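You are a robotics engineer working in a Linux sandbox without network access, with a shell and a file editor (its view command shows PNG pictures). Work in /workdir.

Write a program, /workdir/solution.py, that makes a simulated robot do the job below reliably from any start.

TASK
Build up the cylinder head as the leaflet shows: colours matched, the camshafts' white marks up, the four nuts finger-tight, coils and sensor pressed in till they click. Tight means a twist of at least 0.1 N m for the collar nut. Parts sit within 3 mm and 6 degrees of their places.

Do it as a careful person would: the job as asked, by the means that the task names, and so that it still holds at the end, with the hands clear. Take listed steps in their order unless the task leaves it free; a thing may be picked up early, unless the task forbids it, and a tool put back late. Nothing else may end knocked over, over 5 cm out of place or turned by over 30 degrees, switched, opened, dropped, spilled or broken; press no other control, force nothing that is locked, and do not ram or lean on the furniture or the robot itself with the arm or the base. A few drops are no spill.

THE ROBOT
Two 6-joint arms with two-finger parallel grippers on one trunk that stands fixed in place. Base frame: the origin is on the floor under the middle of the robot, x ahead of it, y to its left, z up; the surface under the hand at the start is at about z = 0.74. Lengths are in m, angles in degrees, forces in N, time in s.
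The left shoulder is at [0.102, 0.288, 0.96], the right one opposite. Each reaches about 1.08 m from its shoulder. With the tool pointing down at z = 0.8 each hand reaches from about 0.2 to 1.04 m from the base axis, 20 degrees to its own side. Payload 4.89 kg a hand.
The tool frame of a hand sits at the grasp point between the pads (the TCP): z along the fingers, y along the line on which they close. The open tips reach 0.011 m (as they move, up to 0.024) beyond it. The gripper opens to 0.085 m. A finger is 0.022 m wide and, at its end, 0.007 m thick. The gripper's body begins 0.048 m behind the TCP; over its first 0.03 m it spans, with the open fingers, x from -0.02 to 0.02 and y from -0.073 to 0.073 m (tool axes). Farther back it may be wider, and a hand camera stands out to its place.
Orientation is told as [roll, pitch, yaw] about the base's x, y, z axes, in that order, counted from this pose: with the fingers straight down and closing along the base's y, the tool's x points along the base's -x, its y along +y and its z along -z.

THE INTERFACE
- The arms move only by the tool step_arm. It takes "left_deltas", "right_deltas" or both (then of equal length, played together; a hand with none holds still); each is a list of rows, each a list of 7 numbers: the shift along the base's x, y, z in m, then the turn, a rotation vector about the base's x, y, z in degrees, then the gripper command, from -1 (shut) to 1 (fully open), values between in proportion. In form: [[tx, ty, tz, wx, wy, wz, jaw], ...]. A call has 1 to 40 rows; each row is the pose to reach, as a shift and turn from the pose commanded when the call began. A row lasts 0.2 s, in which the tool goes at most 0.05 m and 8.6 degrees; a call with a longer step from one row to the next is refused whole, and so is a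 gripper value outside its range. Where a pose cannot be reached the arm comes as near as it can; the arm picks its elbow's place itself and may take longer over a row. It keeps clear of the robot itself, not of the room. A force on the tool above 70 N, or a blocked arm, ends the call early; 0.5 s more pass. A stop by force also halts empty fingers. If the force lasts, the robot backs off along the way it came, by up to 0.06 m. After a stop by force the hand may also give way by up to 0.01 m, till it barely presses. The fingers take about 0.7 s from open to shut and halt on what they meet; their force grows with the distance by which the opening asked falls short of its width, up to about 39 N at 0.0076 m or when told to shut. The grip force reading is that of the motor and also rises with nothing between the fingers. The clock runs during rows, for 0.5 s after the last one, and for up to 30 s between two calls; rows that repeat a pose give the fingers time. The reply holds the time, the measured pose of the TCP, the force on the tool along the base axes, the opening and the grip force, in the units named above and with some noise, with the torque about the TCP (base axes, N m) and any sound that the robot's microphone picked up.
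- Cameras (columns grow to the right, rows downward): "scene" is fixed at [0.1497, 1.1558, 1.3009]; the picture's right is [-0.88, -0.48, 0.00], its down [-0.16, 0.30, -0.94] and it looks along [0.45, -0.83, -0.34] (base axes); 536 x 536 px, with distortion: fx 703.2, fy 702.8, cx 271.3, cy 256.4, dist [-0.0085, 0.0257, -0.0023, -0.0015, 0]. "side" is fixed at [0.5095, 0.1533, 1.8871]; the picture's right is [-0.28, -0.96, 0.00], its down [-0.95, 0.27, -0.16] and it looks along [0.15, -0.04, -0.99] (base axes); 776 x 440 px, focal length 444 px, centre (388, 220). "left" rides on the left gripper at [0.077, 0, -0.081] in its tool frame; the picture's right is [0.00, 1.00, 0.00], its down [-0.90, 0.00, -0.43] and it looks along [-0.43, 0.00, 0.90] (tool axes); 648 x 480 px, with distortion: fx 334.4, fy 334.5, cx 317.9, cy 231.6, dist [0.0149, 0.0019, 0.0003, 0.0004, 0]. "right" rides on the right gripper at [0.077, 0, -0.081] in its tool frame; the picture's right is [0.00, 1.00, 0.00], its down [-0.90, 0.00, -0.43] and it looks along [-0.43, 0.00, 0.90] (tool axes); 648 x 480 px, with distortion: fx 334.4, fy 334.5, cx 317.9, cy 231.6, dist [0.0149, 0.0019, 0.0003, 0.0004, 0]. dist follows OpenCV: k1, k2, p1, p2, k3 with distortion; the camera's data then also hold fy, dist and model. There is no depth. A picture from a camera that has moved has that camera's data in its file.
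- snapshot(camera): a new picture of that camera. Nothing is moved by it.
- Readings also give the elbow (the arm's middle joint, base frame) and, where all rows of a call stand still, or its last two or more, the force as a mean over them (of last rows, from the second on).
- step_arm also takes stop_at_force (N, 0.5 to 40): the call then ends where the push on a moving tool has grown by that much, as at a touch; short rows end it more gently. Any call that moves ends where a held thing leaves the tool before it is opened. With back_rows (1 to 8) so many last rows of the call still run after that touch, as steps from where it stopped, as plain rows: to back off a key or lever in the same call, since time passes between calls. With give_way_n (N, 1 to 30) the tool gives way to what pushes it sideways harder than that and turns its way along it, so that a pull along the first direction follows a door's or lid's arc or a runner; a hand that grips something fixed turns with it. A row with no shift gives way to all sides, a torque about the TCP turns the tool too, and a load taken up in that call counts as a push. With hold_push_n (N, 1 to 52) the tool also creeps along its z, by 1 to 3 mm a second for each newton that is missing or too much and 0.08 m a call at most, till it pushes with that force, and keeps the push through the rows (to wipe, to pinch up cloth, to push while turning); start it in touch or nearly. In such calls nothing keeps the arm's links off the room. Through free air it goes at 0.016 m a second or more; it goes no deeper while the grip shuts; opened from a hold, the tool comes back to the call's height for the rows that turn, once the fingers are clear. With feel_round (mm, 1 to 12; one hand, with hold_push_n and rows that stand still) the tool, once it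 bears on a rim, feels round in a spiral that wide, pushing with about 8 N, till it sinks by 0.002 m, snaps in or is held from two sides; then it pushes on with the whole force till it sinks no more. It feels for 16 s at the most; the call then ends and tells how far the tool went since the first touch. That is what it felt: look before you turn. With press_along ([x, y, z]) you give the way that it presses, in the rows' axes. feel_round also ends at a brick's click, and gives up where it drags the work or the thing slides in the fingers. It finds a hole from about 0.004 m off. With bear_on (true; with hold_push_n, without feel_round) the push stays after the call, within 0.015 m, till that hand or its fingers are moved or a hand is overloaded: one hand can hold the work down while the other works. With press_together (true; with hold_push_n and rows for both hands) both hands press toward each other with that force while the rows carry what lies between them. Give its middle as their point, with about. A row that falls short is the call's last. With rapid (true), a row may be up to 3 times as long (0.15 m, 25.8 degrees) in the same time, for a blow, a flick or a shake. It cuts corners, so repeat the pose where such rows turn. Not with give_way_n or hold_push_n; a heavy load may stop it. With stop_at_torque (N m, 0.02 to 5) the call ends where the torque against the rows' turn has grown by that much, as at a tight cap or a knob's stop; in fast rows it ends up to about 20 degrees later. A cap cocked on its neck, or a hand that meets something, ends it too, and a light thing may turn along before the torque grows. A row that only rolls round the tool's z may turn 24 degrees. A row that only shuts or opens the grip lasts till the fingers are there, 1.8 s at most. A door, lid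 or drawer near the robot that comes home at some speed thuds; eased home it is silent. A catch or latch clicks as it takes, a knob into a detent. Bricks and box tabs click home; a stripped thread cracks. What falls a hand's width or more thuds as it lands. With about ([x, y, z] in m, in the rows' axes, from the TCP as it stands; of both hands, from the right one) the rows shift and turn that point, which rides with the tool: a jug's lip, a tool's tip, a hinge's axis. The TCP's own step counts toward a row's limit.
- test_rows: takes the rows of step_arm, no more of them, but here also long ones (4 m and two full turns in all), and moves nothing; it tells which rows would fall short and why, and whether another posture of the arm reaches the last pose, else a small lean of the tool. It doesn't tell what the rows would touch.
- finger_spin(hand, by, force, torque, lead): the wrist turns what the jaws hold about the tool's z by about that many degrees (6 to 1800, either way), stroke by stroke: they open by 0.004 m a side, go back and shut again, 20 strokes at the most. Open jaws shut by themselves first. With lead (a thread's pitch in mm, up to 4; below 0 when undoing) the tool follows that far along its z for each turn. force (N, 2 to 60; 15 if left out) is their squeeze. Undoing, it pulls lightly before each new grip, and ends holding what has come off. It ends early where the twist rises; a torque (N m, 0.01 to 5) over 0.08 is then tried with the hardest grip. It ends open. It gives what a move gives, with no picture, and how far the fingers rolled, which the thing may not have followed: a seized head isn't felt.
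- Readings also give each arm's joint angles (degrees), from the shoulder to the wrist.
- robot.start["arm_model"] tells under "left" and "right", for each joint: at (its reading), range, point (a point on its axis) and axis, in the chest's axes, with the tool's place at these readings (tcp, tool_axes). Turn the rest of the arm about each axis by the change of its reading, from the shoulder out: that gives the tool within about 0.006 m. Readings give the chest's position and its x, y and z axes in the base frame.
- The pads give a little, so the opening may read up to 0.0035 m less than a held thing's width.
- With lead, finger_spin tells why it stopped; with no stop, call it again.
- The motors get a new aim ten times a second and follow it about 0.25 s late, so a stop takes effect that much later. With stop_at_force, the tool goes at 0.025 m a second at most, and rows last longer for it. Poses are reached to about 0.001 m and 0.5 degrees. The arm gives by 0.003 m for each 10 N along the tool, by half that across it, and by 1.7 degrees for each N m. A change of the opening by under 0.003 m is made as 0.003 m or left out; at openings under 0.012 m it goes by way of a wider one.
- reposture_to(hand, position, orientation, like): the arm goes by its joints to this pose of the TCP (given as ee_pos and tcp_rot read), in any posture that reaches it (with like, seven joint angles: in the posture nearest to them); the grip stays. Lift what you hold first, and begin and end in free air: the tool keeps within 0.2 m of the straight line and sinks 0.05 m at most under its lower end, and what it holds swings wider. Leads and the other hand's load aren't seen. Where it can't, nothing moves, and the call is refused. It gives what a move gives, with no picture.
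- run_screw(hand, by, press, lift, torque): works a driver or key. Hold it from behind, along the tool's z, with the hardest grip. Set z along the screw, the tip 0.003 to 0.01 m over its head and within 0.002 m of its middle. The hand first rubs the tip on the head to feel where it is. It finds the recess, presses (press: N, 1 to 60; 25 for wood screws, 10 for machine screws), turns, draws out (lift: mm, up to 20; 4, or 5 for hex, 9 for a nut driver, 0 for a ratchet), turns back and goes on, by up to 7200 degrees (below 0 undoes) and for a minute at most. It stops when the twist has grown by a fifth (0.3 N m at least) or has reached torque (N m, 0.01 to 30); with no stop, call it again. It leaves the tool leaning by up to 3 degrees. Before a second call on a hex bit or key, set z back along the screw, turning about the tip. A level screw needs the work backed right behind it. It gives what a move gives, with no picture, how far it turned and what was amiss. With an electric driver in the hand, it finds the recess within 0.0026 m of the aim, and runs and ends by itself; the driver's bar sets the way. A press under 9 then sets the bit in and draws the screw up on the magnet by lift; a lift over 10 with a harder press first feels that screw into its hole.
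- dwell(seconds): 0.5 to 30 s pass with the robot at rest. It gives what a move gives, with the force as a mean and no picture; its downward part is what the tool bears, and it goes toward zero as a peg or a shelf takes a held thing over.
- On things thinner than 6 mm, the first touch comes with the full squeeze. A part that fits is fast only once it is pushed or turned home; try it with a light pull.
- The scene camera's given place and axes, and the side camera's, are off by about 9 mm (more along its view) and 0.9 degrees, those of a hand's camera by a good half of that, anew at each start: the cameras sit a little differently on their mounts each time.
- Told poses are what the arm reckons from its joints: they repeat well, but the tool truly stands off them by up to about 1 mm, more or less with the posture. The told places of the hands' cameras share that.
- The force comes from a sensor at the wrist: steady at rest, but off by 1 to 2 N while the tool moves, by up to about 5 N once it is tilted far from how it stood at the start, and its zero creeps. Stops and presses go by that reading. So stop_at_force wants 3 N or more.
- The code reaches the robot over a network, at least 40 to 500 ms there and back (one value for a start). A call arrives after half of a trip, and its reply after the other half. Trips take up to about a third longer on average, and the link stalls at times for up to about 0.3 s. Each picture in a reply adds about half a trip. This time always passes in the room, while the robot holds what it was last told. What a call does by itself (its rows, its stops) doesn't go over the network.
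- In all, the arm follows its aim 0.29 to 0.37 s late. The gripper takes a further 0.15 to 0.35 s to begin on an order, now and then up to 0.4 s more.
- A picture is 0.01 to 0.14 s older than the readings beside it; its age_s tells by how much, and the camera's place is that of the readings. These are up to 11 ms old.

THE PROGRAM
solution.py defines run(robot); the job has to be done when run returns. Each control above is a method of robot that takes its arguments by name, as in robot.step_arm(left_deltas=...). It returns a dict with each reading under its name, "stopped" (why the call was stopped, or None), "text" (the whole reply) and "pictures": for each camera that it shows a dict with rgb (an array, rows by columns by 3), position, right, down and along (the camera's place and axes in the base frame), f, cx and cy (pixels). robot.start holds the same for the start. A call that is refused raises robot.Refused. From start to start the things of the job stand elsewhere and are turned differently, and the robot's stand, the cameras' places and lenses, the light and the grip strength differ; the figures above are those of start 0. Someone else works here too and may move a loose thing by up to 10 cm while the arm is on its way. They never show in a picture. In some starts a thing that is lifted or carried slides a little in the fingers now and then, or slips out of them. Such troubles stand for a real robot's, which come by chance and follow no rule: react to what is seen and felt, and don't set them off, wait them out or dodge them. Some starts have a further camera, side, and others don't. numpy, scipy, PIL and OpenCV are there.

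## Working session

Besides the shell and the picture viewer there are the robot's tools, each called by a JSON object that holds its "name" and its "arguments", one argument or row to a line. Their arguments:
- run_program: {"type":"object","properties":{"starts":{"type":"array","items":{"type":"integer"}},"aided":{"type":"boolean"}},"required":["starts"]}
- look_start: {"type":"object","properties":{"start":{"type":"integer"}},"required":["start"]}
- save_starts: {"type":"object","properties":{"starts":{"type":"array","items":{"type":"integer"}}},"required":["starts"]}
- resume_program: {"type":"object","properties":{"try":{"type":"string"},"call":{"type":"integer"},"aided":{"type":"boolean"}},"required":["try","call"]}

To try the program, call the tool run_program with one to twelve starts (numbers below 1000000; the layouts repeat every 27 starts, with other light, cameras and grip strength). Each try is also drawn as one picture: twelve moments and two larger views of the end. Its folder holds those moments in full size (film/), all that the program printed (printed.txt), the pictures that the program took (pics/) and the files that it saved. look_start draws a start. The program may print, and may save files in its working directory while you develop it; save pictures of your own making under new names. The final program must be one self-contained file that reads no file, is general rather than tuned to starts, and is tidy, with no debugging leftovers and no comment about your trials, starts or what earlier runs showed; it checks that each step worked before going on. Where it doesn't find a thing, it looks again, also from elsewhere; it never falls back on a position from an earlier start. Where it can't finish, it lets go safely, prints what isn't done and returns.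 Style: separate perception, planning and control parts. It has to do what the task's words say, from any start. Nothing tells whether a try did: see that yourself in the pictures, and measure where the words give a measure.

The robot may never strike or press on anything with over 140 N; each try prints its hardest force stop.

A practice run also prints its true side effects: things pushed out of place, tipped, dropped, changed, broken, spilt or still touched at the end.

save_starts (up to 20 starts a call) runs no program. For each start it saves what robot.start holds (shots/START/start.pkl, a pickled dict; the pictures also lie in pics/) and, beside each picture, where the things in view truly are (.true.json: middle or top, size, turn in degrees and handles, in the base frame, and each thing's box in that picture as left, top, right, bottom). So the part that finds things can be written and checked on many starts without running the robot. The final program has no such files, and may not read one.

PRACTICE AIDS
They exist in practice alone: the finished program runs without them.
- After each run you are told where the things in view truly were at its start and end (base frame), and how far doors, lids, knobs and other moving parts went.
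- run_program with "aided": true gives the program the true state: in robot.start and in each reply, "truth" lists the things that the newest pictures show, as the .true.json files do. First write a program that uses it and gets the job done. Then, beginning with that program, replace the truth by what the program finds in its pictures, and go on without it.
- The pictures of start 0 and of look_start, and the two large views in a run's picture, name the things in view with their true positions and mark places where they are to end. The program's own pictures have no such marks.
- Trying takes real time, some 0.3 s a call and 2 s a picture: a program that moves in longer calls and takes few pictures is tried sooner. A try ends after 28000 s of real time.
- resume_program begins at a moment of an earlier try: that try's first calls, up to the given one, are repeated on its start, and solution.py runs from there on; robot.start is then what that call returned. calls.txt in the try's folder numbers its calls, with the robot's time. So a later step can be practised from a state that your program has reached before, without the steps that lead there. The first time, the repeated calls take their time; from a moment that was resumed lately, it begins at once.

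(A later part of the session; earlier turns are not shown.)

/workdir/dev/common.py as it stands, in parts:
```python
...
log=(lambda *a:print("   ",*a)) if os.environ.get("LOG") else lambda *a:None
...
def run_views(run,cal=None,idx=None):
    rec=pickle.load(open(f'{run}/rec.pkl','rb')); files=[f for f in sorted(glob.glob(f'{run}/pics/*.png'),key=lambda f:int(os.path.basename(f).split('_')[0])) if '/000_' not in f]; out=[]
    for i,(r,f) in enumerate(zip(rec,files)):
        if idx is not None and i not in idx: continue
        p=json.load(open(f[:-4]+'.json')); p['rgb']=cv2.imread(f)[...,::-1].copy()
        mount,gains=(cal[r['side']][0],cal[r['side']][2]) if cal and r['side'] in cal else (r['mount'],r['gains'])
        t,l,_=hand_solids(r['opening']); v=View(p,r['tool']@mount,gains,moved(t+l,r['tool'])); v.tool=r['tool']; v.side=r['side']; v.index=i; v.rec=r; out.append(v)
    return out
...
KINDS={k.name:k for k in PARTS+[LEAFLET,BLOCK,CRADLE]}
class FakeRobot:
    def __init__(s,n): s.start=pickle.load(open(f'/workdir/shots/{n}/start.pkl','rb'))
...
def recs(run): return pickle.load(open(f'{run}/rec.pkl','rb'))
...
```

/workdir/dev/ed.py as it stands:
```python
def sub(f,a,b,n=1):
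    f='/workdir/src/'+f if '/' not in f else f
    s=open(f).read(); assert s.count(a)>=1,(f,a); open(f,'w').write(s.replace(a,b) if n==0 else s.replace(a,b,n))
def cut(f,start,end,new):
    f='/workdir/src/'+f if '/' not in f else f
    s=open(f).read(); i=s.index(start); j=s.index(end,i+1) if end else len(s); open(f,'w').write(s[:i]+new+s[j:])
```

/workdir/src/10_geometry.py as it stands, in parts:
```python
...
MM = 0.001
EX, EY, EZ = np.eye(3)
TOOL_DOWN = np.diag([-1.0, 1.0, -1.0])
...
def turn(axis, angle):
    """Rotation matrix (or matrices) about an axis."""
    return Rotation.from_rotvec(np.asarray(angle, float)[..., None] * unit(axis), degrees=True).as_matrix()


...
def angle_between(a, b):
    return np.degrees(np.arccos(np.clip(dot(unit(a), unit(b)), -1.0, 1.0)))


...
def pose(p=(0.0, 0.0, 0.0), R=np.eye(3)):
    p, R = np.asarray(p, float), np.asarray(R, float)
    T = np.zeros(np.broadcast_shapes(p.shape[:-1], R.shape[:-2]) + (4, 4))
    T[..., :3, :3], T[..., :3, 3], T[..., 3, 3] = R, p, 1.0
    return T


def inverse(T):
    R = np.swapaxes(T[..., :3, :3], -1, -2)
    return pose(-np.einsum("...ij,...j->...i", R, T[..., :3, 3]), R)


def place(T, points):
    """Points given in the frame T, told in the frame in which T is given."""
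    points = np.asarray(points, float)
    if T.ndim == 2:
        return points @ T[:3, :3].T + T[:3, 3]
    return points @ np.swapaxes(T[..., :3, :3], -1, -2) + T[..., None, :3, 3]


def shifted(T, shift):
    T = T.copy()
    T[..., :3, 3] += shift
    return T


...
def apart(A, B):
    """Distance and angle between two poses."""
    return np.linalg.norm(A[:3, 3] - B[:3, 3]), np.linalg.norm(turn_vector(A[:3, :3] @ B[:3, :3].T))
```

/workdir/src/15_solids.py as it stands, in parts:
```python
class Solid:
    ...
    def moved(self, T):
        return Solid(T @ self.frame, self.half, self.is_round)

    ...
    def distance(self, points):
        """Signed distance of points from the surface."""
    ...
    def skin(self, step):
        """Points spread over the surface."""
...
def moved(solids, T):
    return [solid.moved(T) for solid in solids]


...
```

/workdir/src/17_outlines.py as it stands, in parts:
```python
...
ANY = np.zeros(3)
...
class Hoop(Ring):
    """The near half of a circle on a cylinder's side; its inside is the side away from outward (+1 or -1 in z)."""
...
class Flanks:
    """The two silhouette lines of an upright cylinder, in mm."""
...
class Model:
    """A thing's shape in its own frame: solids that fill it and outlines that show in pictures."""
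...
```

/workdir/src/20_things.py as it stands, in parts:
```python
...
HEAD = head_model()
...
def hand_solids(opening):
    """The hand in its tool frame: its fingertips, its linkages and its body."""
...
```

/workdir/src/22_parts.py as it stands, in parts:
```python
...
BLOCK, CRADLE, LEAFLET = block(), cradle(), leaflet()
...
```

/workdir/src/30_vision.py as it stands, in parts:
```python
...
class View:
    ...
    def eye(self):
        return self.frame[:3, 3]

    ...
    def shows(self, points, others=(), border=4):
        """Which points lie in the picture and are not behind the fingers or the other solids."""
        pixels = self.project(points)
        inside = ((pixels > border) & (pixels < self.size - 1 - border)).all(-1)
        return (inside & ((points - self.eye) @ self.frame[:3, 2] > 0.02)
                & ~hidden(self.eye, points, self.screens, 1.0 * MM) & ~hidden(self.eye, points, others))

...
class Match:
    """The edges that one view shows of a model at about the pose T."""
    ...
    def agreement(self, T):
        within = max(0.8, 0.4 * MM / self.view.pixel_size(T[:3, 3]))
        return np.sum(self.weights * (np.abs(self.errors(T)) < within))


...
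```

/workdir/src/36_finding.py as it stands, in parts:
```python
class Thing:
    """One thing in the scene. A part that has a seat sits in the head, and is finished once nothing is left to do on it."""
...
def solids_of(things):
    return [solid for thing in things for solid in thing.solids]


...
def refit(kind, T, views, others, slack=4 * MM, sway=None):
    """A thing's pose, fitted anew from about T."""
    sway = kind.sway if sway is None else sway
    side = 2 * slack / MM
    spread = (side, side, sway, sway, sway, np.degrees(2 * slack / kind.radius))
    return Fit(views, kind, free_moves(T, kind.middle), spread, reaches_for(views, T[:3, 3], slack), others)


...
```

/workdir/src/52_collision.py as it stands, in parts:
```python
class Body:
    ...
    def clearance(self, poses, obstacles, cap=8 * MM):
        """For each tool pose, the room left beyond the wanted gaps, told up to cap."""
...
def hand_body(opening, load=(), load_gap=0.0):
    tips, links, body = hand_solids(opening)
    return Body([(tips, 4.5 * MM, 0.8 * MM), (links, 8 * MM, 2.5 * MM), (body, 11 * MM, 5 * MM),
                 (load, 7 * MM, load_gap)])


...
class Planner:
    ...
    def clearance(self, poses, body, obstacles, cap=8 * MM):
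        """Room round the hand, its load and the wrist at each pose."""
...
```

```bash
cd /workdir; sed -n 60,140p dev/common.py | cut -c1-220; cat > /tmp/t1.py <<'E'
exec(open('dev/common.py').read())
R=recs('runs/018_start74')
for i,pos,rot in ((188,[854,50.7,880],[-11.3,-2.3,-71.5]),(196,[859,45.5,877],[9.1,2,108])):
    r=R[i]; head=r['head']
    T=pose(np.array(pos)*MM,Rotation.from_euler('xyz',rot,degrees=True).as_matrix()@TOOL_DOWN)
    stud=[s for s in moved(HEAD.solids,head)]
    for dz in (0,-2,-4,-8,-16,-24):
        P=shifted(T,dz*MM*EZ)
        tips,links,body=hand_solids(0.0344)
        pts=place(P,np.concatenate([s.skin(1*MM) for s in tips]))
        d=[s.distance(pts).min() for s in stud]
        print(i,dz,np.round(min(d)*1000,1),np.argmin(d),hand_body(0.034).clearance(P[None],stud)*1000, place(inverse(head),pts[np.argmin(stud[np.argmin(d)].distance(pts))])*1000)
E
python3 /tmp/t1.py
```

```text
        p=pickle.load(open(f,'rb')); F=c['frames'].get(f,camera_frame(p)@c['corr'][p['cam']])
        if f in c['frames']: F=c['H']['left']@inverse(c['H'][p['cam']])@F
        out.append(View(p,F,screens=moved(fing,pose(p['p'],p['R'])))); out[-1].pic=p
    return out,shifted(c['H']['left'],[0,0,0.0005])
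def sweep(views,T,xr,yr,zs):
    o=[]
    for z in zs:
        ims=[]
        for v in views:
            g=cv2.cvtColor(ortho(v,T@pose([0,0,z*MM]),xr,yr,0.5,0),cv2.COLOR_RGB2GRAY).astype(np.float32)
            g=np.log(g+10); m=np.hypot(cv2.Sobel(g,-1,1,0),cv2.Sobel(g,-1,0,1)); ims.append(np.minimum(m,0.8))
        o.append(np.mean(np.mean(ims,0)**3))
    return zs[int(np.argmax(o))],np.array(o)
def run_views(run,cal=None,idx=None):
    rec=pickle.load(open(f'{run}/rec.pkl','rb')); files=[f for f in sorted(glob.glob(f'{run}/pics/*.png'),key=lambda f:int(os.path.basename(f).split('_')[0])) if '/000_' not in f]; out=[]
    for i,(r,f) in enumerate(zip(rec,files)):
        if idx is not None and i not in idx: continue
        p=json.load(open(f[:-4]+'.json')); p['rgb']=cv2.imread(f)[...,::-1].copy()
        mount,gains=(cal[r['side']][0],cal[r['side']][2]) if cal and r['side'] in cal else (r['mount'],r['gains'])
        t,l,_=hand_solids(r['opening']); v=View(p,r['tool']@mount,gains,moved(t+l,r['tool'])); v.tool=r['tool']; v.side=r['side']; v.index=i; v.rec=r; out.append(v)
    return out
def truth(n):
    d={}
    for f in glob.glob(f'/workdir/shots/{n}/pics/*.true.json'):
        for t in json.load(open(f))['things']: d[(t['name'],tuple(t['centre']))]=t
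    return list(d.values())
def surveys():
    for run in sorted(glob.glob('runs/00[56]_*'),key=lambda r:int(r.split('start')[1])):
        cal=pickle.load(open(f'{run}/cal.pkl','rb')); n=int(run.split('start')[1])
        H=list(cal.values())[-1][1].copy(); H[:3,3]=np.mean([c[1][:3,3] for c in cal.values()],0)
        yield n,run_views(run,cal),H
def draw(view,things,sc=1):
    im=cv2.resize(view.raw,None,fx=sc,fy=sc,interpolation=cv2.INTER_CUBIC)
    for t in things:
        for s in t.solids:
            P=s.corners()
            if ((P-view.eye)@view.frame[:3,2]).min()<0.03: continue
            cv2.polylines(im,[cv2.convexHull(np.int32(np.round(((view.project(P)+0.5)*sc-0.5)*16)))],True,(255,255,0),1,cv2.LINE_AA,4)
    return im
KINDS={k.name:k for k in PARTS+[LEAFLET,BLOCK,CRADLE]}
class FakeRobot:
    def __init__(s,n): s.start=pickle.load(open(f'/workdir/shots/{n}/start.pkl','rb'))
def world(n):
    H,things,bench=pickle.load(open('dev/worlds.pkl','rb'))[n]; sc=Scene(H); sc.bench=bench; sc.things=[Thing(KINDS[k],T) for k,T in things]
    r=FakeRobot(n); return sc,[Arm(r,s) for s in('left','right')]
def state(f):
    st=pickle.load(open(f,'rb')); sc=Scene(st['head']); sc.bench=st['bench']; seats={s.name:s for s in SEATS}
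    for k,T,s in st['things']: sc.things.append(Thing(KINDS[k],T)); sc.things[-1].seat=seats.get(s)
    class R: start=st['start']
    arms=[Arm(R,s) for s in('left','right')]
    for a in arms: a.__dict__.update(st['arms'][a.side])
    return sc,arms
TRUE_NAMES={'blue tappet':'blue-dot tappet','red tappet':'red-dot tappet','blue camshaft':'blue-band camshaft','red camshaft':'red-band camshaft','bridge':'bearing bridge','nut':'collar nut'}
def true_near(rec,name,p):
    c=[t for t in rec['truth'] or [] if t['name']==TRUE_NAMES.get(name)]
    return min(c,key=lambda t:np.linalg.norm(np.array(t['centre'])-p)) if c else None
def recs(run): return pickle.load(open(f'{run}/rec.pkl','rb'))
def survey_views(run):
    """scan views, calibration views, later views of a run's survey, with the final calibration; and the head"""
    st=pickle.load(open(f'{run}/state_bluetappet1.pkl','rb')); R=recs(run); k=sum(r['call']<=st['call'] for r in R)
    V=run_views(run,{s:(a['mount'],None,a['gains']) for s,a in st['arms'].items()},range(k)); H=st['head']
    near=[i for i,v in enumerate(V) if np.linalg.norm(v.eye-H[:3,3])<0.32]
    for v in V[:near[-1]+1]:
        v.frame=shifted(v.frame,st['arms'][v.side]['offset'])
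    return V[:near[0]],V[near[0]:near[-1]+1],V[near[-1]+1:],H
def survey_runs(): return sorted((os.path.dirname(f) for f in glob.glob('runs/*/state_bluetappet1.pkl')),key=lambda r:(r[5:8],int(r.split('start')[1])))
188 0 -1.2 14 [-2.05] [-91.05  61.97  50.75]
188 -2 -2.9 14 [-3.43] [-90.51  60.29  49.1 ]
188 -4 -3.5 14 [-3.64] [-90.33  59.62  48.24]
188 -8 -3.5 14 [-4.19] [-90.43  59.79  45.21]
188 -16 -3.5 14 [-4.19] [-90.43  59.79  37.21]
188 -24 -3.8 14 [-4.19] [-90.15  59.83  47.32]
196 0 -0.4 14 [-1.07] [-86.71  61.43  51.6 ]
196 -2 -0.4 14 [-1.24] [-86.49  60.63  50.74]
196 -4 -0.5 14 [-1.24] [-86.65  60.91  50.68]
196 -8 -0.6 14 [-1.28] [-86.97  61.46  50.58]
196 -16 -0.9 14 [-1.45] [-87.02  60.68  50.69]
196 -24 -2.7 3 [-3.49] [-86.07  60.33  19.81]
```

```bash
cd /workdir; cat src/17_outlines.py; sed -n 60,179p src/30_vision.py; sed -n 1,47p src/22_parts.py
```

```text
# Cues: the colour direction in which the inside of an outline differs from what lies outside.
ANY = np.zeros(3)
LIGHT = unit([1, 1, 1])
DARK = -LIGHT
RED = unit([2, -1, -1])
BLUE = unit([-1.2, -0.3, 1.5])
GREEN = unit([-1.2, 1.7, -0.5])
WOOD = unit([2.0, 0.7, 0.0])


class Ring:
    """A circle about an upright axis, in mm; with facing it shows only from that side."""

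    def __init__(self, radius, z, cue=ANY, x=0.0, y=0.0, count=24, facing=0, least=0.2):
        angles = np.linspace(0, 2 * np.pi, count, endpoint=False)
        self.outwards = np.stack([np.cos(angles), np.sin(angles), 0 * angles], -1)
        self.points = (np.array([x, y, z]) + radius * self.outwards) * MM
        self.cue, self.facing, self.least = cue, facing, least

    def seen_from(self, eye):
        keep = self.facing * unit(eye - self.points)[:, 2] > (self.least if self.facing else -1)
        return self.points[keep], np.cross(EZ, self.outwards[keep]), self.outwards[keep]


class Hoop(Ring):
    """The near half of a circle on a cylinder's side; its inside is the side away from outward (+1 or -1 in z)."""

    def __init__(self, radius, z, outward, cue=ANY, count=24):
        super().__init__(radius, z, cue, count=count)
        self.outward = outward * EZ

    def seen_from(self, eye):
        keep = dot(unit(eye - self.points), self.outwards) > 0.2
        return self.points[keep], np.cross(EZ, self.outwards[keep]), np.tile(self.outward, (keep.sum(), 1))


class Flanks:
    """The two silhouette lines of an upright cylinder, in mm."""

    def __init__(self, radius, z0, z1, cue=ANY, step=2.0):
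        self.radius, self.cue = radius * MM, cue
        self.levels = np.linspace(z0, z1, max(2, int(abs(z1 - z0) / step) + 1)) * MM

    def seen_from(self, eye):
        distance = np.hypot(eye[0], eye[1])
        if distance < 1.5 * self.radius:
            return np.zeros((3, 0, 3))
        angles = np.arctan2(eye[1], eye[0]) + np.array([-1, 1]) * np.arccos(self.radius / distance)
        outwards = np.repeat(np.stack([np.cos(angles), np.sin(angles), 0 * angles], -1), len(self.levels), 0)
        points = self.radius * outwards + np.outer(np.tile(self.levels, 2), EZ)
        return points, np.tile(EZ, (len(points), 1)), outwards


class Line:
    """A straight edge between two points, in mm."""

    def __init__(self, a, b, outward, cue=ANY, step=3.0):
        a, b = np.array(a, float), np.array(b, float)
        count = max(2, int(np.linalg.norm(b - a) / step))
        self.points = (a + np.outer((np.arange(count) + 0.5) / count, b - a)) * MM
        self.tangents, self.outwards, self.cue = np.tile(unit(b - a), (count, 1)), np.tile(unit(outward), (count, 1)), cue

    def seen_from(self, eye):
        return self.points, self.tangents, self.outwards


class Face:
    """Outlines that count only when the face with this normal is turned well towards the eye."""

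    def __init__(self, normal, outlines):
        self.normal, self.outlines, self.cue = normal, outlines, ANY

    def seen_from(self, eye):
        pieces = zip(*(outline.seen_from(eye) for outline in self.outlines))
        return [np.concatenate(column)[:None if unit(eye) @ self.normal > 0.6 else 0] for column in pieces]


def rectangle(x, y, z, cue=ANY, step=3.0):
    """The four edges of a level rectangle, in mm."""
    return ([Line((x[0], side, z), (x[1], side, z), way * EY, cue, step) for side, way in zip(y, (-1, 1))]
            + [Line((side, y[0], z), (side, y[1], z), way * EX, cue, min(step, 2.0)) for side, way in zip(x, (-1, 1))])


class Model:
    """A thing's shape in its own frame: solids that fill it and outlines that show in pictures."""

    def __init__(self, solids, outlines):
        self.solids, self.outlines = solids, outlines


        rays = self.rays(pixels)
        return self.eye + rays * ((z - self.eye[2]) / np.minimum(rays[..., 2:], -1e-3))

    def shows(self, points, others=(), border=4):
        """Which points lie in the picture and are not behind the fingers or the other solids."""
        pixels = self.project(points)
        inside = ((pixels > border) & (pixels < self.size - 1 - border)).all(-1)
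        return (inside & ((points - self.eye) @ self.frame[:3, 2] > 0.02)
                & ~hidden(self.eye, points, self.screens, 1.0 * MM) & ~hidden(self.eye, points, others))

    def covered(self, solids, grow=0.0):
        """The mask of the pixels that these solids cover."""
        mask = np.zeros(self.size[::-1], np.uint8)
        for solid in solids:
            points = place(inverse(self.frame), solid.corners(grow))
            ahead, behind = points[points[:, 2] >= 0.03], points[points[:, 2] < 0.03]
            steps = behind[None] - ahead[:, None]
            cuts = ahead[:, None] + steps * (0.03 - ahead[:, None, 2:]) / steps[..., 2:]
            if len(ahead):
                pixels = self.project(place(self.frame, np.concatenate([ahead, cuts.reshape(-1, 3)])))
                cv2.fillConvexPoly(mask, cv2.convexHull(np.int32(np.round(pixels))), 1)
        return mask > 0

    def sample(self, pixels, image=None):
        image = self.rgb if image is None else image
        flat = np.asarray(pixels, np.float32).reshape(-1, 2)
        padded = np.pad(flat, ((0, -len(flat) % 256 + 256), (0, 0))).reshape(-1, 256, 2)
        values = cv2.remap(image, padded, None, cv2.INTER_LINEAR, borderMode=cv2.BORDER_REPLICATE)
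        return values.reshape((-1,) + image.shape[2:])[:len(flat)].reshape(pixels.shape[:-1] + image.shape[2:])


def camera_frame(picture):
    axes = np.array([picture["right"], picture["down"], picture["along"]], float).T
    return pose(picture["position"], Rotation.from_matrix(axes).as_matrix())


def outline_points(outlines, eye):
    """Points, tangents, outward directions and cues of a model's outlines, as seen from the eye."""
    pieces = [outline.seen_from(eye) for outline in outlines]
    cues = [np.tile(outline.cue, (len(piece[0]), 1)) for outline, piece in zip(outlines, pieces)]
    return [np.concatenate(column) for column in zip(*pieces)] + [np.concatenate(cues)]


def find_edges(view, points, tangents, outwards, cues, reach):
    """Searches across an outline for the edge it makes in the picture.

    A cue is the colour direction in which the inside of the outline exceeds the outside, or zero
    for an edge of any kind. Gives the edge pixels, the outline's normals and the edges' contrast.
    """
    pixels = view.project(points)
    along = unit(view.project(points + 1e-4 * tangents) - pixels)
    normals = np.stack([-along[:, 1], along[:, 0]], -1)
    normals *= np.where(dot(normals, view.project(points + 1e-4 * outwards) - pixels) < 0, -1.0, 1.0)[:, None]
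    steps = np.arange(-np.ceil(2 * reach) - 3, np.ceil(2 * reach) + 4) / 2
    lines = pixels[:, None] + steps[:, None] * normals[:, None]
    colours = sum(view.sample(lines + side * along[:, None]) for side in (-1.2, 0.0, 1.2)) / 3
    colours = np.sqrt(np.maximum(colours, 0.0) + 10.0)
    drop, steps = colours[:, :-4] - colours[:, 4:], steps[2:-2]
    contrast = np.where(cues.any(1)[:, None], dot(drop, cues[:, None]), np.linalg.norm(drop, axis=-1))
    left, middle, right = contrast[:, :-2], contrast[:, 1:-1], contrast[:, 2:]
    peaks = np.where((middle >= left) & (middle > right), np.maximum(middle, 0.0), 0.0)
    best = np.argmax(np.sqrt(peaks) * np.exp(-0.5 * (steps[1:-1] / max(reach, 1.0)) ** 2), axis=1)
    left, middle, right, peak = (values[np.arange(len(points)), best] for values in (left, middle, right, peaks))
    offset = steps[1:-1][best] + 0.25 * np.clip((right - left) / np.maximum(2 * middle - left - right, 1e-6), -1, 1)
    return pixels + offset[:, None] * normals, normals, peak


class Match:
    """The edges that one view shows of a model at about the pose T."""

    def __init__(self, view, model, T, reach, others=()):
        eye = place(inverse(T), view.eye)
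        points, tangents, outwards, cues = outline_points(model.outlines, eye)
        seen = view.shows(place(T, points), others) & ~hidden(eye, points, model.solids, -0.3 * MM)
        self.view, self.points, R = view, points[seen], T[:3, :3]
        self.edges, self.normals, contrast = find_edges(
            view, place(T, self.points), tangents[seen] @ R.T, outwards[seen] @ R.T, cues[seen], reach)
        self.weights = np.clip((contrast - 0.15) / 0.6, 0.0, 1.0)

    def errors(self, T, frame=None):
        return dot(self.view.project(place(T, self.points), frame) - self.edges, self.normals)

    def agreement(self, T):
        within = max(0.8, 0.4 * MM / self.view.pixel_size(T[:3, 3]))
        return np.sum(self.weights * (np.abs(self.errors(T)) < within))


def robust_solve(errors_of, weights, spread, x, scale, rounds=3):
    """Gauss-Newton steps on pixel errors with outliers; spread is each unknown's prior about zero."""
    prior = np.diag(1.0 / np.asarray(spread, float) ** 2)
    for _ in range(rounds):
        errors = errors_of(x)
        slopes = np.stack([errors_of(x + 0.01 * e) - errors for e in np.eye(len(x))], -1) / 0.01
        trust = weights / (1 + (errors / scale) ** 2) ** 2 / max(scale, 0.7) ** 2
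        normal = slopes.T @ (slopes * trust[:, None]) + prior
        x = x - np.linalg.solve(normal, slopes.T @ (trust * errors) + prior @ x)
    return x, np.sqrt(np.diag(np.linalg.inv(normal)))


class Fit:
    """A model's pose, fitted to views. pose_of gives the pose for a vector of unknowns in mm and degrees."""

    def __init__(self, views, model, pose_of, spread, reaches=(5, 3, 2), others=(), start=0.0):
        self.x = np.zeros(len(spread)) + start
        for reach in reaches:
            matches = [Match(view, model, pose_of(self.x), reach, others) for view in views]

            def errors_of(x):
                T = pose_of(x)
                return np.concatenate([match.errors(T) for match in matches])

            weights = np.concatenate([match.weights for match in matches])
            self.x, self.doubt = robust_solve(errors_of, weights, spread, self.x, 0.45 * reach)
        self.pose = pose_of(self.x)
        self.count = len(weights)
        self.support = sum(match.agreement(self.pose) for match in matches)
        self.quality = self.support / max(self.count, 10)
        self.merit = self.support - 0.25 * self.count


class Kind(Model):
    """A sort of loose thing.

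    It is noticed by a blob of its tint, which lies about its mark. rests are the poses in which it may
    lie on a level top, the usual ones first, and spots tell which tints show where, to find its heading.
    A fit of its outlines is believed from the quality plausible on, if its tint fills at least this share of it.
    """

    def __init__(self, name, count, solids, outlines, tint, mark, rests, spots=(), usual=1, sway=0.5, axis=EZ,
                 plausible=0.45, share=0.0):
        super().__init__(solids, outlines)
        self.name, self.count, self.tint, self.mark = name, count, tint, np.array(mark) * MM
        self.rests, self.usual, self.sway, self.axis, self.plausible, self.share = rests, usual, sway, axis, plausible, share
        self.spots = [(tint, np.array(points, float) * MM, weight) for tint, points, weight in spots]
        self.skin = np.concatenate([solid.skin(8 * MM) for solid in solids])
        self.middle = (self.skin.min(0) + self.skin.max(0)) / 2
        self.radius = np.linalg.norm(self.skin - self.middle, axis=1).max()

    def mistakable(self, T):
        """The poses in which the part fills about the same room as at T."""
        turns = turn(EY, [90, 180, 270] if self.axis is EY else [180])
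        return T @ pose(self.middle) @ pose(R=turns) @ pose(-self.middle)

    def stays(self, T):
        """Whether the part stays as it is when it is let go at this pose on a level top."""
        return any(abs(angle_between(T[:3, 2], EZ) - angle_between(rest[:3, 2], EZ)) < 10 for rest in self.rests)

    def lies_as_usual(self, T):
        return any(abs(T[2, 2] - rest[2, 2]) < 0.3 for rest in self.rests[:self.usual])


def resting(height, pitch=90.0, axis=EY):
    """A pose on a level top, with the thing's z raised by pitch above the level and its x pointing up."""
    return pose(height * MM * EZ, turn(axis, pitch - 90))


def grid(xs, ys, zs):
    return np.stack(np.meshgrid(xs, ys, zs), -1).reshape(-1, 3)


def tappet(colour, radius, dot_radius):
    outlines = [Ring(radius - 0.3, 24), Ring(dot_radius, 24, CUE[colour], facing=1), Flanks(radius, 2, 22, step=3.0),
                Ring(radius - 0.3, 0, facing=-1, least=-0.55)]
    return Kind(f"{colour} tappet", 4, [rod(radius, 0, 24)], outlines, colour, (0, 0, 24),
                [resting(0), resting(radius, 0), resting(24, -90)])
```

```bash
cd /workdir; python3 - <<'E'
exec(open('dev/ed.py').read())
sub('src/17_outlines.py','''    def __init__(self, radius, z, outward, cue=ANY, count=24):
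        super().__init__(radius, z, cue, count=count)''','''    def __init__(self, radius, z, outward, cue=ANY, count=24, x=0.0, y=0.0):
        super().__init__(radius, z, cue, x, y, count)''')
sub('src/17_outlines.py','''    def __init__(self, radius, z0, z1, cue=ANY, step=2.0):
        self.radius, self.cue = radius * MM, cue
''','''    def __init__(self, radius, z0, z1, cue=ANY, step=2.0, x=0.0, y=0.0):
        self.radius, self.cue, self.foot = radius * MM, cue, np.array([x, y, 0]) * MM
''')
sub('src/17_outlines.py','''        distance = np.hypot(eye[0], eye[1])
''','''        eye = eye - self.foot
        distance = np.hypot(eye[0], eye[1])
''')
sub('src/17_outlines.py','''        points = self.radius * outwards + np.outer(''','''        points = self.foot + self.radius * outwards + np.outer(''')
E
cat > dev/t_nose.py <<'E'
exec(open('dev/common.py').read())
def noses(r=5.5,c=10,hoops=True):
    o=[]
    for way in (-1,1):
        for z in (28*way,62*way):
            o+=[Flanks(r,z-4.5,z+4.5,x=c,y=c*way)]
            if hoops: o+=[Hoop(r,z+6*s,s,count=12,x=c,y=c*way) for s in (-1,1)]
    return o
rolls=np.arange(-180,180,6.0)
def by_nose(kind,T,views,others,outl):
    M=Model(kind.solids,outl); sc=[]
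    for P in T@pose(R=turn(EZ,rolls)):
        ms=[Match(v,M,P,2,others) for v in views]
        sc.append(sum(m.agreement(P)-0.35*len(m.points) for m in ms))
    sc=np.array(sc); sc=(np.roll(sc,1)+2*sc+np.roll(sc,-1))/4
    return rolls[np.argmax(sc)],sc.max()
cases=[]
for run in sorted(glob.glob('runs/01[5-8]*')):
    R=recs(run); L=open(run+'/log.txt').read()
    import re
    for m in re.finditer(r'\[ *(\d+) +[\d.]+\] inspected (\w+ camshaft)',L):
        call=int(m.group(1)); idx=[i for i,r in enumerate(R) if r['call']<=call][-2:]
        if idx[-1]+1<len(R): cases.append((run,idx,m.group(2)))
print(len(cases)); rng=np.random.default_rng(0); rng.shuffle(cases); res=[]
for run,idx,name in cases[:70]:
    R=recs(run); V=run_views(run,idx=idx); r=R[idx[-1]+1]
    things=[Thing(KINDS[k],T) for k,T,s in r['things']]; t=[x for x in things if x.kind.name==name]
    if not t: continue
    t=t[0]; others=moved(HEAD.solids,r['head'])+solids_of(x for x in things if x is not t)
    if refit(t.kind,t.pose,V,others).quality<0.4: continue
    t0=time.time(); a=by_nose(t.kind,t.pose,V,others,noses()); t1=time.time(); b=by_nose(t.kind,t.pose,V,others,noses(hoops=False))
    print(run[5:],idx,name[:3],'up',round(angle_between(t.pose[:3,0],EZ)),a[0],round(a[1]),b[0],round(b[1]),round(t1-t0,1),end=' | ')
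E
python3 dev/t_nose.py
```

```text
308
016_start52 [88, 89] red up 2 0.0 14 0.0 3 0.2 | 015_start5 [401, 402] blu up 37 6.0 -4 -12.0 0 0.2 | 018_start63 [59, 60] blu up 0 6.0 16 6.0 3 0.3 | 015_start3 [1647, 1648] red up 153 -30.0 4 -12.0 4 0.2 | 015_start5 [812, 813] blu up 43 6.0 6 -30.0 3 0.2 | 018_start97 [301, 302] blu up 148 78.0 16 78.0 7 0.2 | 015_start5 [816, 817] blu up 42 6.0 6 -30.0 4 0.2 | 015_start5 [806, 807] blu up 43 -18.0 4 84.0 6 0.2 | 015_start1 [274, 275] blu up 9 0.0 8 -168.0 3 0.2 | 016_start37 [52, 53] blu up 18 0.0 16 0.0 1 0.2 | 017_start68 [57, 58] blu up 7 0.0 4 6.0 2 0.2 | 015_start1 [306, 307] red up 9 0.0 11 -6.0 -1 0.2 | 015_start3 [1121, 1122] red up 154 -30.0 9 0.0 5 0.2 | 015_start5 [804, 805] blu up 42 6.0 -1 -24.0 4 0.2 | 015_start3 [1094, 1095] red up 71 -12.0 3 -12.0 -1 0.2 | 016_start55 [79, 80] red up 8 -6.0 10 -18.0 4 0.2 | 015_start2 [382, 383] blu up 55 0.0 20 138.0 4 0.4 | 018_start97 [120, 121] blu up 119 66.0 6 66.0 9 0.2 | 018_start97 [271, 272] blu up 160 0.0 9 0.0 8 0.2 | 017_start68 [62, 63] red up 1 -6.0 9 -6.0 3 0.2 | 015_start3 [1115, 1116] red up 157 -36.0 9 -36.0 6 0.2 | 015_start3 [1663, 1664] red up 153 -30.0 7 -30.0 5 0.2 | 018_start60 [105, 106] red up 10 -6.0 5 -150.0 -2 0.2 | 016_start55 [61, 62] red up 18 0.0 10 -90.0 3 0.2 | 015_start5 [586, 587] blu up 37 -12.0 -5 -12.0 2 0.2 | 015_start5 [584, 585] blu up 36 -126.0 0 -126.0 2 0.2 | 015_start5 [427, 428] blu up 36 6.0 3 -24.0 4 0.2 | 015_start5 [119, 120] blu up 37 6.0 -4 -12.0 -1 0.2 | 015_start5 [961, 962] blu up 43 6.0 10 -30.0 1 0.2 | 015_start3 [1062, 1063] blu up 45 6.0 0 -150.0 2 0.2 | 018_start66 [92, 93] red up 22 0.0 9 0.0 1 0.2 | 018_start97 [324, 325] blu up 53 0.0 8 102.0 2 0.2 | 015_start3 [2144, 2145] red up 11 -6.0 10 -72.0 1 0.2 | 015_start5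 [953, 954] blu up 42 6.0 6 -30.0 5 0.2 | 015_start3 [1348, 1349] red up 159 -36.0 5 -36.0 5 0.2 | 016_start40 [64, 65] red up 1 -6.0 7 -6.0 6 0.2 | 015_start3 [1757, 1758] red up 155 -36.0 6 -30.0 4 0.2 | 018_start63 [72, 73] red up 41 0.0 14 0.0 5 0.3 | 015_start2 [188, 189] red up 9 -6.0 -1 -174.0 2 0.2 | 015_start5 [564, 565] blu up 37 6.0 -6 -18.0 0 0.2 | 017_start82 [59, 60] blu up 9 -6.0 7 -174.0 2 0.2 | 015_start5 [951, 952] blu up 42 6.0 7 -30.0 5 0.2 | 018_start97 [230, 231] red up 7 0.0 2 -174.0 3 0.2 | 015_start3 [1111, 1112] red up 155 -30.0 7 -30.0 5 0.2 | 015_start5 [818, 819] blu up 42 12.0 5 12.0 0 0.2 | 018_start97 [88, 89] blu up 151 18.0 2 132.0 5 0.2 | 015_start3 [1661, 1662] red up 153 -30.0 5 -12.0 3 0.2 | 018_start97 [238, 239] red up 66 -6.0 0 -54.0 0 0.2 | 015_start3 [1908, 1909] red up 12 -6.0 7 -42.0 0 0.2 | 015_start3 [2116, 2117] red up 11 -6.0 11 -48.0 -1 0.2 | 015_start2 [380, 381] blu up 53 0.0 13 138.0 7 0.4 | 017_start68 [53, 54] blu up 9 0.0 1 0.0 0 0.2 | 015_start3 [2158, 2159] red up 11 -6.0 11 -72.0 -1 0.2 | 016_start34 [79, 80] red up 1 -6.0 8 -6.0 3 0.2 | 015_start3 [1071, 1072] red up 1 0.0 15 0.0 6 0.2 | 015_start3 [2172, 2173] red up 11 -6.0 13 -72.0 2 0.2 | 015_start3 [1901, 1902] red up 11 0.0 8 -48.0 1 0.2 | 015_start3 [1729, 1730] red up 136 -6.0 6 -6.0 5 0.2 | 015_start5 [233, 234] blu up 37 162.0 -3 -18.0 4 0.2 | 018_start97 [328, 329] blu up 1 0.0 9 -174.0 0 0.2 | 015_start3 [1759, 1760] red up 155 -36.0 6 -36.0 4 0.2 | 016_start42 [72, 73] red up 19 0.0 19 174.0 1 0.2 | 015_start5 [820, 821] blu up 42 6.0 5 -30.0 3 0.3 | 015_start5 [117, 118] blu up 36 102.0 -2 -126.0 2 0.2 | 015_start5 [545, 546] blu up 36 -12.0 -1 42.0 4 0.2 | 015_start3 [1117, 1118] red up 155 -36.0 8 -36.0 5 0.2 | 015_start3 [1887, 1888] red up 11 -6.0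 8 -72.0 1 0.2 | 
```

```bash
cd /workdir; cat > dev/t_cradle.py <<'E'
exec(open('dev/common.py').read())
import re
for run in sorted(glob.glob('runs/01[6-8]*')):
    R=recs(run); L=open(run+'/log.txt').read(); out=[]
    for m in list(re.finditer(r'\[ *(\d+) +[\d.]+\] inspected (\w+ camshaft)',L))[:5]:
        call=int(m.group(1)); idx=[i for i,r in enumerate(R) if r['call']<=call][-2:]
        r=R[idx[-1]+1]; things=[Thing(KINDS[k],T) for k,T,s in r['things']]; c=[x for x in things if x.kind is CRADLE]
        if not c: continue
        c=c[0]; V=run_views(run,idx=idx); others=moved(HEAD.solids,r['head'])+solids_of(x for x in things if x is not c)
        if np.mean([v.shows(place(c.pose,CRADLE.skin),()).mean() for v in V])<0.5: continue
        fs=[refit(CRADLE,c.pose,V,others,s) for s in (4*MM,8*MM)]
        out.append(' '.join(f'{apart(f.pose,c.pose)[0]*1000:.1f}/{f.quality:.2f}' for f in fs))
    print(run[5:],out)
E
python3 dev/t_cradle.py; sed -n 110,242p src/36_finding.py | grep -n -A22 "def find_wooden"
```

```text
016_start34 ['0.8/0.79 0.8/0.79', '1.0/0.72 1.9/0.70']
016_start35 ['1.2/0.68 1.2/0.69', '1.2/0.74 1.2/0.74']
016_start37 ['1.9/0.82 1.9/0.83', '1.0/0.75 1.2/0.76']
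016_start40 ['2.9/0.80 2.9/0.80', '0.6/0.69 0.9/0.73']
016_start41 ['1.8/0.76 1.8/0.76', '0.5/0.75 0.3/0.75', '0.7/0.72 0.7/0.72']
016_start42 ['0.5/0.75 0.5/0.74', '1.2/0.73 1.2/0.73']
016_start43 ['0.2/0.74 0.2/0.74']
016_start44 []
016_start47 ['1.2/0.83 2.8/0.86', '1.2/0.74 1.2/0.74']
016_start52 ['1.8/0.75 2.2/0.75', '0.6/0.69 2.2/0.72', '1.2/0.75 1.3/0.74', '0.8/0.64 0.7/0.62', '1.7/0.78 1.6/0.78']
016_start55 ['0.9/0.76 0.9/0.76', '0.4/0.74 0.4/0.74', '0.5/0.77 0.5/0.77', '0.5/0.76 0.6/0.76']
016_start57 ['1.7/0.79 1.7/0.79', '1.2/0.78 2.6/0.79', '1.0/0.75 1.1/0.75']
017_start68 ['0.8/0.74 0.8/0.73', '1.6/0.77 1.6/0.77', '1.6/0.61 1.7/0.65']
017_start70 ['0.8/0.68 0.9/0.71']
017_start71 ['1.7/0.79 3.0/0.79', '1.3/0.75 2.2/0.76']
017_start82 ['1.1/0.79 1.1/0.79', '0.9/0.72 0.9/0.72', '0.7/0.69 0.7/0.70']
018_start60 ['1.0/0.82 1.0/0.82', '1.2/0.76 2.5/0.75', '0.5/0.76 0.5/0.78']
018_start63 ['1.1/0.76 1.1/0.76', '2.2/0.76 2.2/0.75']
018_start66 ['2.0/0.84 2.0/0.84', '0.8/0.75 0.8/0.75', '0.5/0.69 2.8/0.67']
018_start74 ['1.0/0.82 2.5/0.81', '1.3/0.67 1.4/0.63', '1.8/0.68 1.8/0.69']
018_start97 ['0.5/0.74 2.5/0.71', '4.3/0.77 4.3/0.77', '3.5/0.75 4.2/0.71', '3.1/0.78 3.1/0.78']
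018_start98 ['2.0/0.83 2.5/0.85', '1.7/0.84 1.9/0.82', '1.0/0.77 1.1/0.78']
54:    def find_wooden(self, kind):
55-        places = zone_points(self.head, 11)
56-        near = places[:, None] + grid([-22, 0, 22], [-22, 0, 22], [kind.mark[2] / MM]) * MM
57-        places = places[self.votes("wood", near, self.views).mean(1) > -0.4]
58-        if len(places):
59-            self.sweep(kind, places, np.arange(0, 180, 7.5))
60-
61-    def seeds(self, view, mask, least, most):
62-        """The middles of the mask's blobs that measure between these areas in square mm."""
63-        size = (view.eye[2] - self.level) / view.focal[0]
64-        mask = cv2.morphologyEx(np.uint8(mask & self.open[view]), cv2.MORPH_CLOSE, disc(6 * MM / size))
65-        found = []
66-        for pixels in blobs(mask, 4):
67-            area = len(pixels) * (view.pixel_size(view.on_level(pixels.mean(0), self.level)) / MM) ** 2
68-            if least < area < most:
69-                found.append(pixels.mean(0))
70-        return found
71-
72-    def guesses(self, kind, view, pixel, mark, rests):
73-        """The likeliest poses of a thing whose mark shows at this pixel."""
74-        for rest in rests:
75-            height = place(rest, mark)[2]
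76-            point = view.on_level(pixel, self.level + height)
```

```bash
cd /workdir; cp -r src /tmp/src_bak_018; grep -n "plan_move" -r dev src | cut -c1-170; cat dev/t_shove.py; cat dev/ed.py; cat src/53_carrying.py src/54_views.py
```

```text
dev/t_shove.py:26:        t0=time.time(); mv=plan_move(sc,arms,th,next(s for s in SEATS if s.kind is th.kind and not sc.part_in(s))); t1=time.time(); plan=plan_shove(sc,a
src/80_job.py:172:            move, final = plan_move(self.scene, self.arms, thing, seat) or (None, False)
src/80_job.py:182:        plan = plan_move(self.scene, self.arms, thing, seat)
src/56_grasps.py:267:def plan_move(scene, arms, thing, seat):
exec(open('dev/common.py').read())
import re
seats={s.name:s for s in SEATS}; ims=[]
def topdown(sc,th,plan,R=0.2,px=400,title=''):
    im=np.full((px,px,3),255,np.uint8); c=th.middle
    f=lambda P:np.int32(np.stack([px/2-(P[:,1]-c[1])/R*px/2,px/2-(P[:,0]-c[0])/R*px/2],-1))
    for s in sc.solids(): cv2.polylines(im,[cv2.convexHull(f(s.corners()))],True,(0,0,0),1)
    for s in th.solids: cv2.fillConvexPoly(im,cv2.convexHull(f(s.corners())),(255,0,0))
    if plan:
        for s in moved(hand_solids(0.0)[0],plan[1]): cv2.polylines(im,[cv2.convexHull(f(s.corners()))],True,(0,150,0),1)
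        tip=place(plan[1],fingertip(0)*EZ); a,b=f(np.array([tip,tip+plan[2]])); cv2.arrowedLine(im,tuple(map(int,a)),tuple(map(int,b)),(0,0,255),1)
    cv2.putText(im,title,(3,14),0,0.45,(0,0,255)); return im
for run in sorted(sum((glob.glob('runs/'+a+'*') for a in sys.argv[1:]),[])):
    R=recs(run); L=open(run+'/log.txt').read().split('\n'); seen=set()
    for i,l in enumerate(L):
        m=re.search(r"TROUBLE a (.*) can't be taken",l)
        if not m: continue
        ins=next(x for x in L[i::-1] if 'inspected' in x); p=np.array(re.search(r'inspected .*?\[(.*?)\]',ins).group(1).split(),float)*MM
        key=(m.group(1),tuple((p*50).round()))
        if key in seen: continue
        seen.add(key); look=int(next(x for x in L[i::-1] if '. look' in x).split()[-1]); r=R[look]
        sc,arms=state(sorted(glob.glob(run+'/state_*'))[0]); sc.things=[]
        for k,T,s in r['things']: sc.things.append(Thing(KINDS[k],T)); sc.things[-1].seat=seats.get(s)
        th=min(sc.loose(KINDS[m.group(1)]),key=lambda t:np.linalg.norm(t.middle-p)); t=true_near(r,m.group(1),p)
        if m.group(1) in TRUE_NAMES and (not t or np.linalg.norm(np.array(t['centre'])-p)>0.012): continue
        t0=time.time(); mv=plan_move(sc,arms,th,next(s for s in SEATS if s.kind is th.kind and not sc.part_in(s))); t1=time.time(); plan=plan_shove(sc,arms,th)
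        print(run[-6:],look,m.group(1),(p*1000).round(),th.pose[2,:3],'move',mv and (round(mv[0].cost,1),mv[1],mv[0].goal[2]),round(t1-t0),'shove',plan and (plan[0].side,(plan[2]*1000).round(),round(angle_between(plan[1][:3,2],-EZ))),round(time.time()-t1),flush=True)
        ims.append(topdown(sc,th,plan,title=f'{run[-6:]} {look} {m.group(1)}'))
sheet(ims,4,'pics/a.png')
def sub(f,a,b,n=1):
    f='/workdir/src/'+f if '/' not in f else f
    s=open(f).read(); assert s.count(a)>=1,(f,a); open(f,'w').write(s.replace(a,b) if n==0 else s.replace(a,b,n))
def cut(f,start,end,new):
    f='/workdir/src/'+f if '/' not in f else f
    s=open(f).read(); i=s.index(start); j=s.index(end,i+1) if end else len(s); open(f,'w').write(s[:i]+new+s[j:])
def carrying_turns(A, B, long_way):
    """Tool orientations from A's to B's that turn the load about the vertical and tip it no more than needed."""
    tip = swing(A[:3, :3] @ B[2, :3], EZ)
    yaw = heading(B[:3, :3] @ A[:3, :3].T @ tip.T @ EX)
    yaw -= 360.0 * np.sign(yaw) * long_way
    shares = np.linspace(0, 1, int(np.hypot(yaw, np.linalg.norm(turn_vector(tip))) / 10) + 2)
    return turn(EZ, shares * yaw) @ Rotation.from_rotvec(np.outer(shares, turn_vector(tip)), degrees=True).as_matrix() @ A[:3, :3]


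def cheapest_path(heights, risks, wrists, first, last, step):
    """The cheapest path between two nodes of a lattice of orientations and places, as indices; or None."""
    nodes = np.arange(heights.size).reshape(heights.shape)
    edges = []
    for turning, x, y in product((0, 1), (-1, 0, 1), (-1, 0, 1)):
        a = nodes[:len(nodes) - turning, 1:-1, 1:-1].ravel()
        b = a + (turning * nodes.shape[1] + x) * nodes.shape[2] + y
        length = step * np.linalg.norm([turning, x, y]) + np.abs(heights.take(a) - heights.take(b)) + 1e-6
        cost = length * (risks.take(a) + risks.take(b))
        edges.append(np.array([cost, a, b])[:, np.isfinite(cost) & (np.abs(wrists.take(a) - wrists.take(b)) < 60)])
    cost, a, b = np.concatenate(edges, axis=1)
    graph = csr_matrix((cost, (a.astype(int), b.astype(int))), shape=(nodes.size,) * 2)
    _, before = dijkstra(graph, indices=nodes[first], return_predecessors=True)
    path = [nodes[last]]
    while before[path[-1]] >= 0:
        path.append(before[path[-1]])
    return np.unravel_index(path[::-1], nodes.shape) if len(path) > 1 else None


def low_way(arm, A, B, thing, hold, scene, obstacles):
    """A way to carry a part from tool pose A to B close over the bench, so that it can't fall far; or None."""
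    step, gap, body = 10 * MM, 10 * MM, arm.body()
    middle = place(inverse(hold), thing.kind.middle)
    shape, load = body.points.reshape(-1, 3) - middle, place(inverse(hold), thing.kind.skin) - middle
    ends = np.array([place(A, middle), place(B, middle)])
    low, high = ends.min(0) - 0.16, ends.max(0) + 0.16
    places = np.stack(np.meshgrid(*(np.arange(low[i], high[i], step) for i in (0, 1)), [0.0], indexing="ij"), -1)[:, :, 0]
    first, last = (tuple(np.round((end - low)[:2] / step).astype(int)) for end in ends)
    relief = Relief(scene.obstacles(thing), low - 0.15, high + 0.15, step / 2, gap)
    ground = Relief(scene.obstacles(thing), low, high, step / 2).under(places)
    clutter = 4.0 * (maximum_filter(ground, 3) > scene.level + 3 * MM)
    brink = 1 + np.exp(np.clip(0.09 - scene.to_edge(places), -1, 0.12) / 0.03)
    for long_way in (False, True):
        turns = carrying_turns(A, B, long_way)
        heights = np.array([relief.bearing(places, shape @ R.T) for R in turns]) + MM
        falls = heights + (turns[:, 2] @ load.T).min(1)[:, None, None] - minimum_filter(ground, 3)
        poses = pose(places + heights[..., None] * EZ - (turns @ middle)[:, None, None], turns[:, None, None])
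        usable = arm.planner.reaches(poses, 2 * MM, 1.0)
        usable[0][first] = usable[-1][last] = True
        risks = np.where(usable, 1 + clutter + brink * np.maximum(falls, 0.0) / 0.015, np.inf)
        path = cheapest_path(heights, risks, arm.kinematics.solve(poses)[0][..., 5], (0, *first), (-1, *last), step)
        if path is not None:
            points = uniform_filter1d(places[path[1:]], 3, axis=0, mode="nearest")
            points[[0, -1]] = ends
            points[:, 2] = maximum_filter(heights[path], 3)
            points[[0, -1], 2] = np.maximum(points[[0, -1], 2], ends[:, 2])
            stops = np.concatenate([A[None], pose(points - turns[path[0]] @ middle, turns[path[0]]), B[None]])
            way = arm.planner.drawn_in(in_rows(stops, 0.016, 7.0), MM)
            if arm.planner.keeps_clear(np.concatenate([A[None], way]), body, obstacles, 0.0):
                return way
    return None


def in_rows(stops, step, turn_step):
    """A way through these poses, the first left out, in even rows of at most this length and turn."""
    sizes = [max(np.divide(apart(a, b), (step, turn_step))) + 1e-6 for a, b in zip(stops, stops[1:])]
    marks = np.r_[0, np.cumsum(sizes)]
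    rows = np.interp(np.linspace(0, marks[-1], int(marks[-1]) + 2)[1:], marks, np.arange(len(stops)))
    return np.array([between(stops[i], stops[i + 1], row - i) for row in rows for i in [min(int(row), len(stops) - 2)]])


def orientations(leans, spin_step=20):
    """Tool orientations with each of these leans, in eight directions, and with spins all round."""
    vectors = [lean * turn(EZ, way) @ EX for lean in leans for way in range(0, 360, 45 if lean else 360)]
    spins = np.arange(-180.0, 180.0, spin_step)
    return tool_rotation(np.repeat(vectors, len(spins), axis=0), np.tile(spins, len(vectors)))


VIEW_TURNS = orientations((0, 14, 28, 42))
VIEW_AIM = unit([0.0, -0.12, 1.0])


def best_view(arm, target, distances, obstacles, slant=10.0, wrist=None, avoid=()):
    """The tool pose from which the arm's camera best sees the target, and its cost; or None.

    slant is the wanted angle of the view from the vertical, wrist the wanted angle of the last
    joint, and avoid lists camera places that the view should differ from.
    """
    turns = np.tile(VIEW_TURNS, (len(distances), 1, 1))
    distance = np.repeat(distances, len(VIEW_TURNS))
    sight = turns @ arm.mount[:3, :3] @ VIEW_AIM
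    eyes = target - sight * distance[:, None]
    poses = pose(eyes - turns @ arm.mount[:3, 3], turns)
    wrists = arm.kinematics.solve(poses)[0][:, 5]
    wanted = arm.wrist if wrist is None else wrist
    cost = (np.abs(angle_between(sight, -EZ) - slant) / 10 + angle_between(turns[:, :, 2], -EZ) / 40
            + np.abs(wrists - wanted) / (120 if wrist is None else 15) + np.abs(distance - distances[0]) / 0.04)
    for eye in avoid:
        cost += np.maximum(30 - angle_between(sight, target - eye), 0) / 4
    cost += 2.0 * arm.misgivings(poses, 0.05)
    order = np.argsort(cost)
    order = order[arm.planner.reaches(poses[order], 15 * MM)]
    body = hand_body(FINGER_OPEN)
    for batch in np.array_split(order, len(order) // 40 + 1):
        for i in batch[arm.planner.clearance(poses[batch], body, obstacles, 0.02) > 0.012] if len(batch) else ():
            if not hidden(eyes[i], (target - 0.02 * sight[i])[None], [s for s in obstacles if s.distance(target) > 0]).any():
                return poses[i], cost[i]
    return None
```

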